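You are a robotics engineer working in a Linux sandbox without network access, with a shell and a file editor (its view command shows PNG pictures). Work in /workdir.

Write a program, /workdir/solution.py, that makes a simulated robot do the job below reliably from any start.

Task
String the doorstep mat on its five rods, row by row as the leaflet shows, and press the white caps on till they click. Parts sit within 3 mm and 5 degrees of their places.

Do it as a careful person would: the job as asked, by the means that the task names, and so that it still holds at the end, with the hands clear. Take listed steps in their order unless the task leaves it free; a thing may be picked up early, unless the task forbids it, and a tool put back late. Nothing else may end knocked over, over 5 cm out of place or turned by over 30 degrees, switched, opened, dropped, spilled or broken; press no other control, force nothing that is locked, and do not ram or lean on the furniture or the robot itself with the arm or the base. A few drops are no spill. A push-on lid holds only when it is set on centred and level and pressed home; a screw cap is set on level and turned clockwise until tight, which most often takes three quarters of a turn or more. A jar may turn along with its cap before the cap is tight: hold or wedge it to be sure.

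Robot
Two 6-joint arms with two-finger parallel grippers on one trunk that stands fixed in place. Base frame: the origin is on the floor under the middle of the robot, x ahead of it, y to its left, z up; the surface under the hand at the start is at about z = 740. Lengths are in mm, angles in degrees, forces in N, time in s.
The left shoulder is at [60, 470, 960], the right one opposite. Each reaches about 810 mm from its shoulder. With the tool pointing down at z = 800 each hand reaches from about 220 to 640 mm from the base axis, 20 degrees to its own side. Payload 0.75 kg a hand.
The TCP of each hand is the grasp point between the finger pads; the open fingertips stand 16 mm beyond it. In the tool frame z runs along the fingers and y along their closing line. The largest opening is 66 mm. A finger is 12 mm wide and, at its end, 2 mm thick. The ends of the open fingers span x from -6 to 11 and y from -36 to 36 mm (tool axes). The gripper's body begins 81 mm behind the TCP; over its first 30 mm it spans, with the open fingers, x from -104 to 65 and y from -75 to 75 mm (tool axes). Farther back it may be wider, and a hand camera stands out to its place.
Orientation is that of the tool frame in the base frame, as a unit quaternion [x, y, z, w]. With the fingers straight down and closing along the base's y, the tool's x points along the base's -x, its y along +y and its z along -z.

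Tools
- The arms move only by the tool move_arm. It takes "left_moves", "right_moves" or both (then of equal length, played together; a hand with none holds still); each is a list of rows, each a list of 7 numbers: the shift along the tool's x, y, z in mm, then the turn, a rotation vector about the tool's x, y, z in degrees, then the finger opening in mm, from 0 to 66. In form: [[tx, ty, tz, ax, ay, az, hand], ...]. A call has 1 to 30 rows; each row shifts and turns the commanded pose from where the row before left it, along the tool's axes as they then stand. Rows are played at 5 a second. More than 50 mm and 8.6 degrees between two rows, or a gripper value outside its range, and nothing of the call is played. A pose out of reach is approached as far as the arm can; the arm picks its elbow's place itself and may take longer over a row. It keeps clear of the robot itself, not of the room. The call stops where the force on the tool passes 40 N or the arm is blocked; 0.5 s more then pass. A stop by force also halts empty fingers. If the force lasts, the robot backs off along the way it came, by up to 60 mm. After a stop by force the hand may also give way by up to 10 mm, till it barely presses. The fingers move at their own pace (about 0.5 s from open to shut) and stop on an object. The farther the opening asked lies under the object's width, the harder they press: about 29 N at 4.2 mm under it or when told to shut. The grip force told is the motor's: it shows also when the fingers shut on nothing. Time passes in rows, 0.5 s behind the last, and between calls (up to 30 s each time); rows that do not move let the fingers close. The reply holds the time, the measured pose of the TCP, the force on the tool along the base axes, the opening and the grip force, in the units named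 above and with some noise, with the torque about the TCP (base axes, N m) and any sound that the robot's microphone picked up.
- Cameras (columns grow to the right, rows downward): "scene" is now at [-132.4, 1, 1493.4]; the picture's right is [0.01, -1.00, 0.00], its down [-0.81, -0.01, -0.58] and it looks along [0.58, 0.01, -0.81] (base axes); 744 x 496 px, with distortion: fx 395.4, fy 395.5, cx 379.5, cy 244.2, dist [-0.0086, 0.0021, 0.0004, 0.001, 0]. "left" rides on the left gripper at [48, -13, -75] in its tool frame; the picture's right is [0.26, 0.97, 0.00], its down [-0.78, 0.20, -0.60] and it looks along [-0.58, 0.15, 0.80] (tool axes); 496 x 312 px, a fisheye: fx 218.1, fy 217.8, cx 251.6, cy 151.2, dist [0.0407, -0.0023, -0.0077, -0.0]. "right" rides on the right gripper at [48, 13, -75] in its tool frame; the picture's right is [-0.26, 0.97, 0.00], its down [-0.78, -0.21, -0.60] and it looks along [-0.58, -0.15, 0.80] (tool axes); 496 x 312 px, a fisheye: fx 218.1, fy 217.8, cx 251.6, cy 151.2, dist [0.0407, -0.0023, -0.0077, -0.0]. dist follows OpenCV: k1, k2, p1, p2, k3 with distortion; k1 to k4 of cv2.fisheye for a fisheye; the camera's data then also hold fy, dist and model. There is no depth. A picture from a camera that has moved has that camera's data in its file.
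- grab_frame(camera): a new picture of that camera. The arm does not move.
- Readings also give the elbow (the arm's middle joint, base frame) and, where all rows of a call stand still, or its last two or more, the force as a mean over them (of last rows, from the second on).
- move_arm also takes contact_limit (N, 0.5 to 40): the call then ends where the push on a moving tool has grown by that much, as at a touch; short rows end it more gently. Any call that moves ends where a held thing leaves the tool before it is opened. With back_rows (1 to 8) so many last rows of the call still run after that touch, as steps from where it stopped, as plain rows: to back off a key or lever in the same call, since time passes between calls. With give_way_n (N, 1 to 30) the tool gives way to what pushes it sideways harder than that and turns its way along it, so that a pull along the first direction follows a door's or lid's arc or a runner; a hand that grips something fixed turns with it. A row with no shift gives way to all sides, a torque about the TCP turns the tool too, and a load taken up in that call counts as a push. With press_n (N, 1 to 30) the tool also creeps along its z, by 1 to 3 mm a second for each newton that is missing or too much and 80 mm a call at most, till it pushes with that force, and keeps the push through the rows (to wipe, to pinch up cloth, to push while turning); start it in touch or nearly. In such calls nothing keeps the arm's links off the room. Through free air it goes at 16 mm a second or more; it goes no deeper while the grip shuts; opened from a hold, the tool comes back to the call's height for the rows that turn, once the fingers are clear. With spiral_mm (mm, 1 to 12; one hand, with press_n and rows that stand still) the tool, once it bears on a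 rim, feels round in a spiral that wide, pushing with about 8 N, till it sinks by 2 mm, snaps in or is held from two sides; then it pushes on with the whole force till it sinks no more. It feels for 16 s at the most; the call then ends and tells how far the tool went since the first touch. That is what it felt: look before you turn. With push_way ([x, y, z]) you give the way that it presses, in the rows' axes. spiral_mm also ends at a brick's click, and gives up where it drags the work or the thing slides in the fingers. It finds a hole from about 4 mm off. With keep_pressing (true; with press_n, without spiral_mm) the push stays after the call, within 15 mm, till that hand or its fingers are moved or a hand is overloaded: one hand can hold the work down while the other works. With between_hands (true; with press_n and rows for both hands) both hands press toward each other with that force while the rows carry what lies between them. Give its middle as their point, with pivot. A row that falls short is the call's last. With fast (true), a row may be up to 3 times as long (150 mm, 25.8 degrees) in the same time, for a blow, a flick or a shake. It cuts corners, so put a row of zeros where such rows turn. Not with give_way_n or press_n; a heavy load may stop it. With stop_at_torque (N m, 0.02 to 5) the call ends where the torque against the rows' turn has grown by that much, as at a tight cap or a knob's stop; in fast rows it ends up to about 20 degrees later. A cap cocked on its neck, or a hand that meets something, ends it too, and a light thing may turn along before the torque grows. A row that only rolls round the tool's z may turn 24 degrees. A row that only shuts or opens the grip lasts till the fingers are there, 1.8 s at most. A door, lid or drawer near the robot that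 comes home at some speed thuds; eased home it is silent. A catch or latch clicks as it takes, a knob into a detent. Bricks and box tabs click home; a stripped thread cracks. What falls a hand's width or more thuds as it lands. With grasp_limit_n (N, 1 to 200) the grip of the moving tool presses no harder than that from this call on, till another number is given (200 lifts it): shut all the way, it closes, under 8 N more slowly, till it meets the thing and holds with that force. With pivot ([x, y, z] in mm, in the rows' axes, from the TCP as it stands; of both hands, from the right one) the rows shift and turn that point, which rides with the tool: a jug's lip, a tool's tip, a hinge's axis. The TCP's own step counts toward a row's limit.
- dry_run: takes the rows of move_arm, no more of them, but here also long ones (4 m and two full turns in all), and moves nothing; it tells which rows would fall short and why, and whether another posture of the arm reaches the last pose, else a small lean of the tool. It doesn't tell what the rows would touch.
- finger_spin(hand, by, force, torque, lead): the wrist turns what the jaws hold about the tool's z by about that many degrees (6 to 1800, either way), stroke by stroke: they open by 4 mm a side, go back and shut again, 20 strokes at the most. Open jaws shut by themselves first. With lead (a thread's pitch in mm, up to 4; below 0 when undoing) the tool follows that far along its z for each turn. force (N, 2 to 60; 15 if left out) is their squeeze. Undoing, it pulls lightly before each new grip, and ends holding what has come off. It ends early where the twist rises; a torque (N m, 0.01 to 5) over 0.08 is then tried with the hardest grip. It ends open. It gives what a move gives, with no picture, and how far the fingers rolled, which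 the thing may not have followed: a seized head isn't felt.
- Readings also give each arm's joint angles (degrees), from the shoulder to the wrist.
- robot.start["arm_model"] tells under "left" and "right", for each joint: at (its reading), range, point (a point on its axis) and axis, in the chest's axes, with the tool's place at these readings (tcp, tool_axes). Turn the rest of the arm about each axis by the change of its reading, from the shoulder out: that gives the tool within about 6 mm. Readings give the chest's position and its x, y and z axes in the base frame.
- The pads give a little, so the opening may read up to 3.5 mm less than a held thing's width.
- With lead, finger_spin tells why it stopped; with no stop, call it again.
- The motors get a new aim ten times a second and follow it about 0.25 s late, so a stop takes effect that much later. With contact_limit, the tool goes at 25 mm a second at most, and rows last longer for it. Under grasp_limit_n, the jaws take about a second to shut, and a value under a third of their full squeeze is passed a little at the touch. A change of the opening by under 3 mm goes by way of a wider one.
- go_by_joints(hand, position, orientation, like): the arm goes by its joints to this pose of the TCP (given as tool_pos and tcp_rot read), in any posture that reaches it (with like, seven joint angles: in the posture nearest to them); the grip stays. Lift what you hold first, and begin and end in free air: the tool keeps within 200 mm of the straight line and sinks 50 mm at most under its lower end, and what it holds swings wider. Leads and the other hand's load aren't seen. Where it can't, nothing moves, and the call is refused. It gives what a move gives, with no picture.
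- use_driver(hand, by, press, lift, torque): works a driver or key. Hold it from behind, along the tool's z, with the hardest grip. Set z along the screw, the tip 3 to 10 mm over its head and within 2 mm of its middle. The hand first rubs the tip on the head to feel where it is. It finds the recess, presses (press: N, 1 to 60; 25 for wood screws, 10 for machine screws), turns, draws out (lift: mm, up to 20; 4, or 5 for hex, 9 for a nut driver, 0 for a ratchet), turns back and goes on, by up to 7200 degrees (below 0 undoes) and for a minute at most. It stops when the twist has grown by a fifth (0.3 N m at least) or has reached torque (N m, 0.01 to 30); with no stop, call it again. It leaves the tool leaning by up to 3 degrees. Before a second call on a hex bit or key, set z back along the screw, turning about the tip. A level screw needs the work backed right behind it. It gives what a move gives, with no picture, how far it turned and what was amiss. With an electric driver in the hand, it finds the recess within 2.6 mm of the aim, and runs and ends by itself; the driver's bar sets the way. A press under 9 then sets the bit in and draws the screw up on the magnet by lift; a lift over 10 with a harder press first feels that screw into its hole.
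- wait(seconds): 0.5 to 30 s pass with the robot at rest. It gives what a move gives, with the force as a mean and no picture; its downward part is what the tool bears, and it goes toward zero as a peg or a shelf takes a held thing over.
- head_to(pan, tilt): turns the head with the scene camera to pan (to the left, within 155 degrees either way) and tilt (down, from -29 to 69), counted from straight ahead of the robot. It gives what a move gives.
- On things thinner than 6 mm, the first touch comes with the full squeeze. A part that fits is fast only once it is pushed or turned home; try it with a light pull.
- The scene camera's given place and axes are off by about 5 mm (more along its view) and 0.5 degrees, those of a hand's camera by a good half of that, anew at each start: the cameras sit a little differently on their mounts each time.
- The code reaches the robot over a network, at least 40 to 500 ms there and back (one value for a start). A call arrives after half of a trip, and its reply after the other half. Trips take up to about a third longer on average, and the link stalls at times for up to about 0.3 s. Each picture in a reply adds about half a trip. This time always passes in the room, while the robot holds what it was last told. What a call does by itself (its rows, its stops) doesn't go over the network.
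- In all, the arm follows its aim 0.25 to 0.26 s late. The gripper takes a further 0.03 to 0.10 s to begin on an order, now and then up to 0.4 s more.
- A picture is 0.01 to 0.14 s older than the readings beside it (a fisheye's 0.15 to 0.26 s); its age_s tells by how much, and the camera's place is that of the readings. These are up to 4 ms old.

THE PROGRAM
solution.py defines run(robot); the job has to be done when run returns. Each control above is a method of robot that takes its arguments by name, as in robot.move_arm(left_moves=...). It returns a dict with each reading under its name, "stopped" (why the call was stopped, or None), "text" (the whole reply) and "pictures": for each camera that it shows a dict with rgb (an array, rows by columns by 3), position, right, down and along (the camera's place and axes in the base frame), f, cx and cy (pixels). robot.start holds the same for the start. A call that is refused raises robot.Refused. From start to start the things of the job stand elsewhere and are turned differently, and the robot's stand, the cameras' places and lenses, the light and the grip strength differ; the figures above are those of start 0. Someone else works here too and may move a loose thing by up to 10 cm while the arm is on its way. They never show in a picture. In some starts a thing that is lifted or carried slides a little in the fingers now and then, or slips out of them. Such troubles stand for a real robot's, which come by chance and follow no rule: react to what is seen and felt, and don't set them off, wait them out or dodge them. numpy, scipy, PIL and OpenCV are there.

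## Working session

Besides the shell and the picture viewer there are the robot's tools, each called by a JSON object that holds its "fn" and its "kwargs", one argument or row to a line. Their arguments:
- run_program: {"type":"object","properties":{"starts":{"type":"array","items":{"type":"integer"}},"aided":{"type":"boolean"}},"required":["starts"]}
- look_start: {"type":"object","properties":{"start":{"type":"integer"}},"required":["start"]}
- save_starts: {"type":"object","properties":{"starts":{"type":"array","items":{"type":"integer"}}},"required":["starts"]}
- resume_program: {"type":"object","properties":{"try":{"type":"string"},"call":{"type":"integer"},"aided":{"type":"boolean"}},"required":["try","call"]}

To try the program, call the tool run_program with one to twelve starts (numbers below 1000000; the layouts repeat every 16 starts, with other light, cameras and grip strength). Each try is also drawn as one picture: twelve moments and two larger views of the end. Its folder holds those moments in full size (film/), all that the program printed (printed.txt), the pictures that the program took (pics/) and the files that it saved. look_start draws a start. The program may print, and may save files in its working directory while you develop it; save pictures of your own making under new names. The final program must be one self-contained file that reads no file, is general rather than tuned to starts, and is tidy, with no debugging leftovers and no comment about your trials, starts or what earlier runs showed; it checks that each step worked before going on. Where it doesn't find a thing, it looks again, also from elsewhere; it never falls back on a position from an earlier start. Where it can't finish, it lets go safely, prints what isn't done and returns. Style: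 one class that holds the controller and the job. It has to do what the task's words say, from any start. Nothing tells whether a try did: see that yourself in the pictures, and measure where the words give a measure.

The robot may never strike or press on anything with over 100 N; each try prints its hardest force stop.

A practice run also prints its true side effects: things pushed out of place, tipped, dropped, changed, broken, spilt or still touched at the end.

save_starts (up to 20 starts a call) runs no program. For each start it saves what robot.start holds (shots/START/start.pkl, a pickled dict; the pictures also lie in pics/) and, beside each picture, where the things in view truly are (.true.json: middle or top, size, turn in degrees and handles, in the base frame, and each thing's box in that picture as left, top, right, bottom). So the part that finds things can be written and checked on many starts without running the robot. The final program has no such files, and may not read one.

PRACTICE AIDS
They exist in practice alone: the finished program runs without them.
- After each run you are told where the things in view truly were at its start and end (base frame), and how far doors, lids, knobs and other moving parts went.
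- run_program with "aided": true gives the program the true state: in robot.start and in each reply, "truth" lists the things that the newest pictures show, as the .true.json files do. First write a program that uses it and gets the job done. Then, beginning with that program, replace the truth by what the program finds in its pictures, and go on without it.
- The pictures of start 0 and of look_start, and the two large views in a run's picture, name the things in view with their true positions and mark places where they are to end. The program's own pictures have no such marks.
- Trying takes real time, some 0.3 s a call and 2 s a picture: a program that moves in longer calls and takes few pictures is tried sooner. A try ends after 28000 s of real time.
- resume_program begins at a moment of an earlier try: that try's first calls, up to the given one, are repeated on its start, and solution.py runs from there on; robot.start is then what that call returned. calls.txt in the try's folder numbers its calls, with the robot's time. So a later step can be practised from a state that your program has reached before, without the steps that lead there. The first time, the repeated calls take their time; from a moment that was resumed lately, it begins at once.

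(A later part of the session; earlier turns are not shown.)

```bash
cd /workdir/dev; sed -n 331,650p src/7_job.py
```

```text
        """From close by the strip looks the same one hole farther on; the head sees which is right."""
        self.overlook()
        strip.pose = max((strip.pose @ shift(slide) for slide in (0, -80, 80)),
                         key=lambda pose: np.subtract(*colour_share(self.scene, strip.shape, pose)))

    def measure_held(self, arm):
        """Measures how the part sits in the fingers, and gives its pose. Only the head sees the strip's ends."""
        self.follow(arm, [], rest=1)
        view = self.look(arm)
        more_views = [self.look(self.head)] if arm.part.kind == 'edge strip' else []
        fit = measure_gripped(view, arm.part.shape, arm.hold, *more_views)
        say('  held', step_between(arm.hold, inv(view.tool) @ fit.pose), np.array(fit.scores), 'at', fit.pose[:3, 3])  #D
        KEEP.extend((len(CALLS) - len(fit.seen) + i, arm.part.kind, p) for i, p in enumerate(fit.seen))  #D
        self.set_hold(arm, arm.part, inv(view.tool) @ fit.pose)
        return fit.pose

    def presence(self, slot, view):
        """How plainly the view shows the slot's part in its place; a cap stands a little high till it has clicked."""
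        fit = fit_pose([view], slot.shape, slot.pose, firmness([1, 1, 2, 0.5, 0.5, 0.5]), radii=(4, 3, 2, 2))
        share = 0.5 if slot.kind == 'cap' else colour_share(view, slot.shape, fit.pose)[0]
        leeway = 6 if slot.kind == 'cap' and not slot.clicked else 3
        say('  sits', slot.kind, view.owner.name, fit.pose[:3, 3] - slot.pose[:3, 3], fit.scores[0], share)  #D
        return fit.scores[0] + share / 2 if norm(fit.pose[:3, 3] - slot.pose[:3, 3]) < leeway else 0

    def is_filled(self, slot):
        """Whether the slot's part is in place; a hand looks too if the head sees what was not expected."""
        presence = self.presence(slot, self.scene)
        if (presence > PRESENT) != slot.served:
            point = slot.pose[:3, 3]
            view = self.look_at(self.nearer_arm(point), point, (110, 160, 210), pointing(0, 35))
            if view:
                from_close = self.presence(slot, view)
                presence = from_close if slot.served else (presence + from_close) / 2
        slot.served = False
        return presence > PRESENT

    # ------------------------------------------------------------ handling parts

    def set_hold(self, arm, part, hold):
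        """Notes which part the hand holds, and its pose in the tool's frame."""
        arm.part, arm.hold = part, hold
        arm.load = carry(hold, part.shape.skin) if part else np.zeros((0, 3))

    def descend(self, arm, tool, height):
        """Comes down in stages to this height above a pose, correcting the course at each, or to a touch."""
        for _ in range(12):
            above = self.tool(arm)[2, 3] - tool[2, 3]
            if above < height + 3:
                break
            aside = norm(self.tool(arm)[:2, 3] - tool[:2, 3])
            self.glide(arm, shift(z=max(height, above - (8 if aside > 3 else 30))) @ tool)
            if arm.push > 12:
                break

    def close_in(self, arm, part, tool):
        """Brings the open fingers around a part, looking again above it and when they are there."""
        views, pose = [], part.pose
        self.descend(arm, tool, 30)
        for heights in ((14, 0), (0,)):
            self.follow(arm, [], rest=1)
            views.append(self.look(arm))
            fit = fit_pose(views, part.shape, part.pose, firmness([2, 2, 2, 0.5, 0.5, 2]), pose)
            say('  near', step_between(part.pose, fit.pose), np.array(fit.scores))  #D
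            KEEP.append((len(CALLS) - 1, part.kind, fit.pose))  #D
            share = colour_share(views[0], part.shape, fit.pose)[0]
            say('  near share', share)  #D
            if min(fit.scores) + share / 4 < 0.4 or norm(step_between(part.pose, fit.pose)) > 8:
                self.forget(part)
                raise Setback(f'the {part.kind} has moved')
            tool, pose = fit.pose @ inv(pose) @ tool, fit.pose
            for height in heights:
                if norm(step_between(shift(z=height) @ tool, self.tool(arm))[:3]) > 2.5:
                    self.settle(arm, shift(z=height + 0.5) @ tool, 1 + height / 14)
        return tool

    def pick(self, part, move):
        """Grips a part as planned, lifts it and measures how it sits."""
        arm, take = move.arm, move.take
        arm.opening = min(take.opening, 66)
        self.travel(arm, self.clear_above(arm, take.tool))
        tool = self.close_in(arm, part, take.tool)
        self.set_fingers(arm, 0)
        self.forget(part)
        say('  gripped', arm.width, move.way.width)  #D
        if not -4 < arm.width - move.way.width < 6:
            self.set_fingers(arm, take.opening)
            raise Setback(f'the fingers did not close on the {part.kind}')
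        arm.way, self.laid_at = move.way, []
        self.set_hold(arm, part, shift(*carry(inv(self.tool(arm)), tool[:3, 3]) * [1, 0, 1]) @ inv(move.way.tool))
        self.lift(arm, 10)
        self.measure_held(arm)

    def release(self, arm):
        """Opens the fingers a little; one that lies under the part is drawn out, also if the arm halts once."""
        self.set_hold(arm, None, None)
        with suppress(Setback):
            self.set_fingers(arm, arm.width + RELEASE)
        back = self.tool(arm) @ shift(z=-45)
        if abs(back[2, 1]) > 0.5:
            try:
                self.glide(arm, back)
            except Setback:
                self.glide(arm, back)

    def stance(self, arm, way, place, maps):
        """The best of a site's options for a grasp, with the hand turning no more than need be."""
        tools, costs, bounds = (column[0] for column in appraise(arm, [way], place))
        detour = 2 * np.minimum(unlike(tools, self.tool(arm)), 0.5)
        return best_stance(maps, arm, way, place, tools, costs + detour, bounds + detour)

    def approach(self, arm, slot):
        """Brings the part just over its rods, measuring it again there; gives the stance taken."""
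        for _ in range(3):
            way = Record(tool=inv(arm.hold), width=arm.width)
            stance = self.stance(arm, way, rod_site(slot, SNUG - 1), self.maps())
            if stance.cost == np.inf:
                break
            step = step_between(self.tool(arm), stance.tool)
            if norm(step[:2]) > 10 or norm(step[3:]) > 5 or step[2] > -7:
                self.travel(arm, self.clear_above(arm, stance.tool))
            self.descend(arm, stance.tool, 13)
            self.measure_held(arm)
            if norm(step_between(stance.tool, stance.pose @ inv(arm.hold))) < 5:
                stance.tool = stance.pose @ inv(arm.hold)
                return stance
        raise Setback(f'the {slot.kind} sits badly in the fingers')

    def set_down(self, arm, stance):
        """Lays the held part on the board."""
        tool = shift(z=max(0, (stance.pose - stance.tool @ arm.hold)[2, 3])) @ stance.tool
        self.travel(arm, self.clear_above(arm, tool))
        self.laid_at.append(Record(shape=arm.part.shape, pose=stance.pose))
        self.lost_at = stance.pose[:3, 3]
        self.descend(arm, tool, 6)
        self.descend(arm, tool, -1)
        if self.tool(arm)[2, 3] > tool[2, 3] + 12:
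            raise Setback(f'something lies under the {arm.part.kind}')
        self.glide(arm, shift(z=-4.5) @ tool, 5)
        self.release(arm)

    def put_away(self, arm):
        """Lays the held part on the board wherever that can be done."""
        self.lift(arm, 14)
        self.measure_held(arm)
        shape, maps = arm.part.shape, self.maps()
        stances = [self.stance(arm, arm.way, rest_site(shape, spot.pose, self.jig), maps)
                   for roll in (0, 90) for spot in free_spots(shape, self.jig, self.loose + self.laid_at, roll)]
        stances = [stance for stance in stances if stance.cost < np.inf]
        if not stances:
            raise Setback(f'there is no room to lay the {arm.part.kind} down')
        self.set_down(arm, min(stances, key=lambda stance: stance.cost - 8 * abs(stance.pose[2, 2])))

    def press(self, arm, tool, is_cap):
        """Creeps down through a pose till it meets resistance or is deep enough; tells whether a cap clicked."""
        depth = tool[2, 3] - self.tool(arm)[2, 3]
        for _ in range(30):
            self.glide(arm, shift(z=-depth - 4) @ tool if depth < 4 else shift(z=-4) @ self.tool(arm), 5)
            depth = tool[2, 3] - self.tool(arm)[2, 3]
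            say('   depth', depth, 'snap' in self.reply['text'])  #D
            if 'snap' in self.reply['text']:
                return True
            if arm.push > (28 if is_cap and depth > 6 else 8) or depth > (18 if is_cap else 12):
                break
        return False

    def feed(self, arm, tool, slot):
        """Lowers the part over the rods' tips, a cap till it clicks; tells whether it went on."""
        slot.clicked = self.press(arm, tool, slot.kind == 'cap')
        if slot.kind == 'cap':
            return slot.clicked
        mouths = np.outer(slot.shape.holes, X) - slot.shape.height / 2 * Z
        pose = inv(slot.pose) @ self.measure_held(arm)
        misses = [carry(pose @ twin, mouths) - mouths - slot.depth * Z for twin in twins(slot.shape)]
        over_tips = any(abs(miss[:, :2]).max() < 5 and -25 < miss[:, 2].max() < -6 for miss in misses)
        return over_tips and abs(pose[2, 2]) > 0.98

    def string(self, arm, slot):
        """Sets the held part on its rods, feeling round if it misses, and takes it down as far as the hand can."""
        for probe in PROBES:
            stance = self.approach(arm, slot)
            along_gap = np.cross(Z, stance.tool[:3, 1] + stance.tool[:3, 0] / 10)
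            tool = shift(*carry(turn('z', heading(along_gap)), np.r_[probe, 0])) @ stance.tool
            say('  probe', probe, stance.cost, float(stance.depth))  #D
            tool = shift(*OFFSET(self, probe)) @ tool  #D
            self.settle(arm, shift(z=6) @ tool, 1.5)
            if self.feed(arm, tool, slot):
                self.descend(arm, shift(z=-stance.depth) @ stance.tool, 3)
                slot.served = True
                self.release(arm)
                return
            self.glide(arm, shift(z=20) @ tool)
        raise Setback(f'the {slot.kind} does not go on')

    def press_cap(self, slot):
        """Presses with the shut fingers on a cap that sits on its rod but was not heard to click."""
        place, maps = rod_site(slot), self.maps()
        ways = [Record(tool=shift(z=9) @ pointing(0, lean) @ shift(-7, 0, -16), width=0) for lean in (15, 30, 45)]
        stance, arm = min(((best_stance(maps, arm, way, place, *ends), arm) for arm in self.arms
                           for way, *ends in zip(ways, *appraise(arm, ways, place))), key=lambda pair: pair[0].cost)
        if stance.cost == np.inf:
            raise Setback('the cap is out of reach')
        for other in self.arms:
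            self.park(other)
        self.set_fingers(arm, 0)
        self.travel(arm, self.clear_above(arm, stance.tool))
        self.settle(arm, stance.tool, 1.5)
        if not self.press(arm, stance.tool, True) and arm.push < 15:
            raise Setback('the cap was not pressed home')
        slot.clicked = slot.served = True

    # ------------------------------------------------------------ the course of the work

    def choose(self, slot):
        """The part to move next and how to plan for it.

        First comes the part just laid ready, then one that leans on something, then those that the
        growing mat would shut in. If none can be brought to the slot, one is fetched to a free spot,
        or else whatever lies close beside it.
        """
        behind = Record(shape=SHAPES['edge strip'], pose=self.jig @ shift(y=-30))
        parts = sorted(self.parts_of(slot.kind), key=lambda part: (
            all(gap(part, spot) > 0 for spot in self.laid_at), part.pose[2, 3] < BOARD_TOP + 20, gap(part, behind)))
        for part in parts:
            if self.plan(part, slot).cost < np.inf:
                return part, slot
        for part in parts:
            if not part.inspected:
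                return part, slot
            for other in sorted(self.loose, key=lambda other: gap(part, other)):
                if gap(part, other) < 70 and self.plan(other, None).cost < np.inf:
                    return other, None
        raise Setback(f'no {slot.kind} is in sight and in reach')

    def plan(self, part, slot):
        """The part's next move toward the slot, or without one, out of the way."""
        if slot:
            part.move = plan_move(self.arms, self.jig, part, slot, self.others(part))
        else:
            part.move = plan_removal(self.arms, self.jig, part, self.others(part))
        return part.move

    def advance(self, slot):
        """Looks how things stand and takes the next step toward filling the slot."""
        for arm in self.arms:
            if arm.part:
                self.put_away(arm)
        self.survey()
        if self.is_filled(slot):
            if slot.kind == 'cap' and not slot.clicked:
                self.press_cap(slot)
            else:
                self.filled.append(self.open.pop(0))
            return
        self.restock(slot)
        part, goal = self.choose(slot)
        self.inspect(part)
        move = self.plan(part, goal)
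        if move.cost == np.inf:
            raise Setback(f'the {part.kind} cannot be gripped as it lies')
        say('PLAN', slot.row, part.kind, part.pose[:3, 3], move.arm.name, move.cost, move.target.purpose, move.way.tool[:3, 3], 'lean', int(np.degrees(np.arccos(-move.take.tool[2, 2]))), int(np.degrees(np.arccos(-move.give.tool[2, 2]))), 'depth', int(move.give.depth), 't', int(self.reply['t']))  #D
        self.park(self.other(move.arm))
        self.pick(part, move)
        if move.target.purpose == 'rods':
            self.string(move.arm, slot)
        else:
            self.set_down(move.arm, move.give)

    def other(self, arm):
        return self.arms[arm is self.arms[0]]

    def work(self):
        """Fills the slots in their order; gives the reason if it has to stop short."""
        self.calibrate()
        reason = 'too many steps'
        while self.open and self.open[0].steps < 16:
            self.open[0].steps += 1
            try:
                self.advance(self.open[0])
            except (Setback, self.robot.Refused) as setback:
                reason = setback
                say('SETBACK', setback)  #D
        if self.open:
            raise Setback(reason)

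    def let_go(self, arm):
        """Leaves nothing in the hand and takes it clear of the work."""
        try:
            if arm.part:
                self.put_away(arm)
            self.park(arm)
        except (Setback, self.robot.Refused):
            sink = headroom(self.maps(), arm, arm.joints, arm.width, arm.load)[0]
            with suppress(Setback, self.robot.Refused):
                if arm.part:
                    self.descend(arm, shift(z=-sink) @ self.tool(arm), 0)
            with suppress(Setback, self.robot.Refused):
                self.release(arm)
                self.follow(arm, [arm.joints - [0, 20, 0, 0, 0, 0]], 20)

    def run(self):
        """Does the job, or says what is left of it, and takes the hands clear."""
        try:
            self.work()
        except (Setback, self.robot.Refused) as setback:
            undone = ', '.join(f'{slot.kind} of row {slot.row}' for slot in self.open) or 'the whole mat'
            print(f'Not done: {undone} ({setback}).')
        if self.jig is not None:
            for arm in self.arms:
                self.let_go(arm)


def run(robot):
    MatJob(robot).run()
```

```bash
cd /workdir/dev; cat lib.py; echo ------; cat r7.py; echo ------; cat tprop.py; echo ------; cat tprop2.py; echo -----; cat exp8.py; echo -----; cat drops.py; echo ----; cat rec.py; echo ---; cat build.py; cat ed.py
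```

```text
import glob,json,pickle,sys,os
for f in sorted(glob.glob(os.environ.get('SRC','/workdir/dev/src')+'/*.py')): exec(compile(open(f).read(),f,'exec'))
sys.path.insert(0,'/workdir/dev')
from mont import mont
np.set_printoptions(precision=2,suppress=True,linewidth=170)
SHORT={'black mat link':'black','red mat link':'red','round spacer':'spacer','long edge strip':'strip','rod cap':'cap'}
def shot_truth(s):
    seen={}
    for f in glob.glob('/workdir/shots/%d/pics/*.true.json'%s):
        d=json.load(open(f)); d=d if isinstance(d,list) else d.get('things',d)
        for t in d: seen[(t['name'],tuple(t['centre']))]=t
    return list(seen.values())
def load(run):
    """log of a run with the pictures put back"""
    d=glob.glob('/workdir/runs/%s'%run)[0]; L=pickle.load(open(d+'/log.pkl','rb'))
    files={c:sorted(glob.glob(d+'/pics/*_%s.png'%c),key=lambda f:int(os.path.basename(f).split('_')[0])) for c in ('scene','left','right')}
    for l in L:
        for c,p in l[2].get('pictures',{}).items():
            if files[c]:
                p['file']=files[c].pop(0)
                if 'rgb' not in p: p['rgb']=cv2.imread(p['file'])[...,::-1].copy()
    return L
def truth_of(L):
    seen={}
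    for l in L:
        for t in l[2].get('truth',[]): seen[(t['name'],tuple(np.round(np.array(t['centre'])/4)))]=t
    return list(seen.values())
D9=['009_start%d'%s for s in (33,35,36,37,38,39,41,42,43,45,46,47)]
KIND={'black mat link':'black link','red mat link':'red link','round spacer':'spacer','long edge strip':'edge strip','rod cap':'cap'}
def tool_of(r,n): T=shift(*r[n+'_tool_pos']); T[:3,:3]=Rotation.from_quat(r[n+'_tcp_rot']).as_matrix(); return T
def views_of(L):
    O={n:Record(name=n,side=g,shoulder=shift(60,470*g,960),signs=np.array([-g,1,1,-g,1,-g]),error=NO_ERROR,spread=ARM_SPREAD) for n,g in (('left',1),('right',-1))}
    for n,a in O.items(): a.mount=inv(tool_of(L[0][2],n))@camera_pose(L[0][2]['pictures'][n])
    arms=list(O.values()); O['scene']=Record(name='scene',error=np.zeros(6),spread=HEAD_SPREAD); V=[]
    for i,l in enumerate(L):
        r=l[2]
        if 'left_tool_pos' in r:
            for a in arms: a.joints=sharpen(a,np.delete(r[a.name+'_joint angles'],2)*a.signs,tool_of(r,a.name)); a.width=r[a.name+'_grip_width']
        if l[0]=='grab_frame': c=l[1]['camera']; V.append(make_view(r['pictures'][c],O[c])); V[-1].call=i
    return O,V
def true_parts(L):
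    P=[]
    for t in truth_of(L):
        if t['name'] in KIND:
            k=KIND[t['name']]; T=shift(*t['centre'])@turn('z',t['yaw'])@turn('x',90*(t['tilt']>60))
            P.append(Record(kind=k,shape=SHAPES[k],pose=T,tilt=t['tilt']))
    return P
def draw(v,things,s=2,crop=None):
    im=cv2.resize(v.rgb[...,::-1],None,fx=s,fy=s,interpolation=cv2.INTER_CUBIC)
    for t in things:
        p,_=model_edges(t.shape,carry(inv(t.pose),v.eye)); p=carry(t.pose,p); uv=(project(v,p[visible(v,p)])+.5)*s-.5
        for u in uv: cv2.circle(im,tuple(np.int32(u*16)),12,(255,255,0),-1,cv2.LINE_AA,4)
    if crop is not None: im=cv2.getRectSubPix(im,crop[1],tuple(map(float,(project(v,crop[0])*s).round())))
    return im[::-1,::-1].copy() if v.on_hand else im
def calibrated(r):
    L=load(r); O,V=views_of(L); A,jig,S,M=pickle.load(open('/workdir/dev/cal_%s.p'%r,'rb'))
    for n in O: O[n].error=A[n]['error']; O[n].tint=A[n]['tint']
    for v in V: place_view(v)
    return L,O,V,Record(kind='jig',shape=JIG,pose=jig),[Record(kind=k,shape=SHAPES[k],pose=p) for k,p in S],M
def state(r):
    d=glob.glob('/workdir/runs/%s'%r)[0]; L=load(r); S=pickle.load(open(d+'/state.pkl','rb'))
    O={n:Record(name=n,side=g,shoulder=shift(60,470*g,960),signs=np.array([-g,1,1,-g,1,-g]),spread=ARM_SPREAD) for n,g in (('left',1),('right',-1))}
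    for n,a in O.items(): a.mount=inv(tool_of(L[0][2],n))@camera_pose(L[0][2]['pictures'][n])
    O['scene']=Record(name='scene',spread=HEAD_SPREAD)
    for n in O: vars(O[n]).update(S['owners'][n])
    def view(i):
        c=L[i][1]['camera']; a=O[c]
        if c!='scene':
            r=[l[2] for l in L[:i] if 'left_tool_pos' in l[2]][-1]
            a.joints=sharpen(a,np.delete(r[c+'_joint angles'],2)*a.signs,tool_of(r,c)); a.width=r[c+'_grip_width']
        return make_view(L[i][2]['pictures'][c],a)
    return Record(L=L,O=O,jig=S['jig'],keep=S['keep'],view=view)
------
from lib import *
from multiprocessing import Pool
def one(d):
    S=state(os.path.basename(d)); out=[]; I={int(l.split()[0]) for l in open(d+'/log.txt') if 'inspect edge' in l}
    for i,k,p in S.keep:
        if k=='edge strip' and i in I:
            v=S.view(i); T=[t for t in S.L[i][2].get('truth',[]) if 'strip' in t['name']]
            up=max((p@turn('x',r) for r in (0,90,180,270)),key=lambda q:q[2,2]); D=[]
            for x in ROD_PLACES:
                face=up@shift(x); pts=carry(face,np.array([circle(r,11) for r in (1,2.2,6.3)]))
                if unit(carry(inv(face),v.eye))[2]>0.35 and visible(v,pts).all():
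                    L=np.log(sample(v.smooth,project(v,pts))+4); D.append([np.percentile(L[2,:,c],30)-L[:2,:,c].min() for c in (0,1)])
            out.append((T[0]['tilt'] if T else -1,round(abs(p[2,2])),d[-12:],i,np.round(np.median(D,0),2) if D else np.zeros(2),len(D)))
    return out
if __name__=='__main__':
    R=sum(Pool(2).map(one,[d for d in sorted(glob.glob('/workdir/runs/01[689]*')+glob.glob('/workdir/runs/02[2356]*'))]),[])
    U=[r for r in R if r[0]<45 or r[0]>135]; U.sort(key=lambda r:r[4][0]); print(len(U)); [print(r) for r in U[:8]]
    print('side'); [print(r) for r in R if 45<r[0]<135]
------
from lib import *
import time
S=state('025_start85'); jig=S.jig
others=[Record(shape=SHAPES['edge strip'],pose=jig@shift(0,160,-19))]
B=Record(jig=jig,mat_height=30,maps=height_maps(jig,others))
def d(p): return '%s yaw %.0f pitch %.0f up %.2f'%(p[:3,3].round(1),heading(p[:3,0]),np.degrees(np.arcsin(p[2,0])),p[2,2])
for i in (286,295,297,299,705,763):
    v=S.view(i); t=time.time()
    for p in find_parts(v,B,['red link']):
        print(i,d(p.pose),round(p.score,2),'gap %.0f'%gap(p,others[0],3),'t %.1f'%(time.time()-t))
part=[p for p in find_parts(S.view(295),B,['red link']) if norm(p.pose[:2,3]-(460,-180))<90][0]
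for vs in ([290],[293],[290,293],[290,293,299]):
    t=time.time(); fit=measure_again([S.view(i) for i in vs],B,part); print(vs,d(fit.pose),np.round(fit.scores,2),round(fit.share,2),'t %.1f'%(time.time()-t))
print([len(s.skin) for s in SHAPES.values()])
------
import lib
from lib import *
S=state('025_start85'); jig=S.jig
others=[Record(shape=SHAPES['edge strip'],pose=jig@shift(0,160,-19))]
B=Record(jig=jig,mat_height=30,maps=height_maps(jig,others))
def d(p): return '%s yaw %.0f pitch %.0f up %.2f'%(p[:3,3].round(1),heading(p[:3,0]),np.degrees(np.arcsin(p[2,0])),p[2,2])
F=[]; orig=lib.fit_pose
def fp(views,shape,expected,*a,**k):
    f=orig(views,shape,expected,*a,**k); f.start=expected; F.append(f); return f
lib.fit_pose=fp
for i in (286,295,763):
    v=S.view(i); F.clear(); P=find_parts(v,B,['red link'])
    for f in F:
        if norm(f.pose[:2,3]-(460,-180))<90: print(i,d(f.start),'->',d(f.pose),np.round([f.scores[0],f.evidence,f.share,f.merit],2))
    T=shift(427,-176.6,776)@turn('z',176)@turn('y',-17)@turn('x',90)
    f=orig([v],SHAPES['red link'],T,firmness([3,3,1,1,1,1])); print('true',f.scores,f.evidence,colour_share(v,SHAPES['red link'],f.pose))
-----
def MAIN(job):
    rng=np.random.default_rng(int(abs(job.arms[0].joints).sum()*1000)); pick,advance=job.pick,job.advance; done=[]
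    def pick2(part,move):
        pick(part,move); slot=job.open[0]; arm=move.arm
        if part.shape.round or any(s is slot for s in done): return
        done.append(slot); maps=job.maps(); mode=rng.integers(3)
        for _ in range(200):
            yaw=rng.uniform(0,360); bars=[p for p in job.loose if not p.shape.round and norm(p.pose[:2,3]-(450,0))<420]
            if mode==0 and bars:
                o=bars[rng.integers(len(bars))]; s=spine(o); at=s[rng.integers(len(s))]
                pose=shift(*at[:2],815)@turn('z',yaw)@shift(part.shape.length*rng.uniform(.15,.4))
            elif mode==1: pose=job.jig@shift(rng.uniform(-190,190),rng.uniform(45,80),30)@turn('z',yaw)
            else: pose=job.jig@shift(rng.uniform(-190,190),rng.uniform(35,90),rng.uniform(100,190))@turn('z',yaw)
            if clearance(maps,carry(pose,part.shape.skin))[3]<0: continue
            st=job.stance(arm,arm.way,site('rest',part.shape,BOARD_TOP,[(pose,np.zeros(3),0)]),maps)
            if st.cost<8: break
        else: return
        say('INJECT drop',part.kind,mode,pose[:3,3],yaw)
        job.travel(arm,job.clear_above(arm,st.tool)); job.descend(arm,st.tool,0); job.release(arm)
        raise Setback('injected drop')
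    def advance2(slot):
        if slot.kind=='cap' or slot.steps>7: slot.steps=99; return
        advance(slot)
    job.pick,job.advance=pick2,advance2
    job.run()
-----
from lib import *
ims=[]
for d in sorted(glob.glob('/workdir/runs/'+sys.argv[1])):
    S=state(os.path.basename(d)); N=open(d+'/log.txt').read().splitlines()
    for n,l in enumerate(N):
        if 'INJECT' in l:
            c=int(l.split()[0]); at=np.array(l.split('[')[1].split(']')[0].split(),float); at[2]=770
            i=[i for i,x in enumerate(S.L) if i>c and x[0]=='grab_frame' and x[1]['camera']=='scene'][0]
            im=draw(S.view(i),[],2,(at,(200,150))); im=np.clip(im*(110/im.mean()),0,255).astype(np.uint8)
            ims.append(cv2.putText(im,'%s:%d'%(d.split('start')[1],i),(3,13),0,.45,(0,255,255)))
mont(ims,'/tmp/a.png',cols=8)
----

import pickle, time, traceback
NOTES=[]; KEEP=[]; CALLS=[]; MOVES=[]
def OFFSET(job,attempt): return (0,0,0)
def say(*a): NOTES.append('%d '%(len(CALLS)-1)+' '.join('['+' '.join('%.1f'%x if abs(v).max()>1 else '%.2f'%x for x in v)+']' if isinstance(v,np.ndarray) else '%.2f'%v if isinstance(v,(float,np.floating)) else str(v) for v in a))
class Rec:
    def __init__(s,r): s.r=r; s.start=r.start; s.Refused=r.Refused; s.log=CALLS; CALLS.append(('start',{},s.thin(r.start)))
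    def thin(s,r):
        r=dict(r); r['pictures']={c:{k:v for k,v in p.items() if k!='rgb'} for c,p in r.get('pictures',{}).items()}; return r
    def __getattr__(s,n):
        def f(**k):
            r=getattr(s.r,n)(**k); s.log.append((n,k,s.thin(r))); return r
        return f
    def save(s): pickle.dump(s.log,open('log.pkl','wb')); open('log.txt','w').write('\n'.join(NOTES)+'\n')
def MAIN(job): job.run()
def run(robot):
    robot=Rec(robot); job=MatJob(robot)
    try: MAIN(job)
    except Exception: say(traceback.format_exc()); print(traceback.format_exc()[-120:])
    finally:
        robot.save()
        pickle.dump(dict(owners={o.name:dict(error=o.error,tint=getattr(o,'tint',None)) for o in job.arms+[job.head]},jig=job.jig,keep=KEEP,moves=MOVES),open('state.pkl','wb'))
        print('filled',len(job.filled),'setbacks',sum('SETBACK' in n for n in NOTES),'cpu %.0f'%time.process_time())
---
import glob,sys,re
src=''.join(open(f).read() for f in sorted(glob.glob('/workdir/dev/src/*.py')))
if sys.argv[1:]==['final']: src=''.join(l for l in src.splitlines(True) if not l.rstrip().endswith('#D'))
else: src+=open('/workdir/dev/rec.py').read()+''.join(open('/workdir/dev/'+f).read() for f in sys.argv[1:])
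compile(src,'s','exec'); open('/workdir/solution.py','w').write(src); print(len(src.splitlines()),'lines')
def edit(f,*pairs):
    p='/workdir/dev/src/'+f; s=open(p).read()
    for a,b in zip(pairs[::2],pairs[1::2]):
        if isinstance(a,tuple):
            i=s.index(a[0]); j=s.index(a[1],i+1) if a[1] else len(s); s=s[:i]+b+s[j:]
        else:
            assert s.count(a)==1,(s.count(a),a); s=s.replace(a,b)
    open(p,'w').write(s)
```

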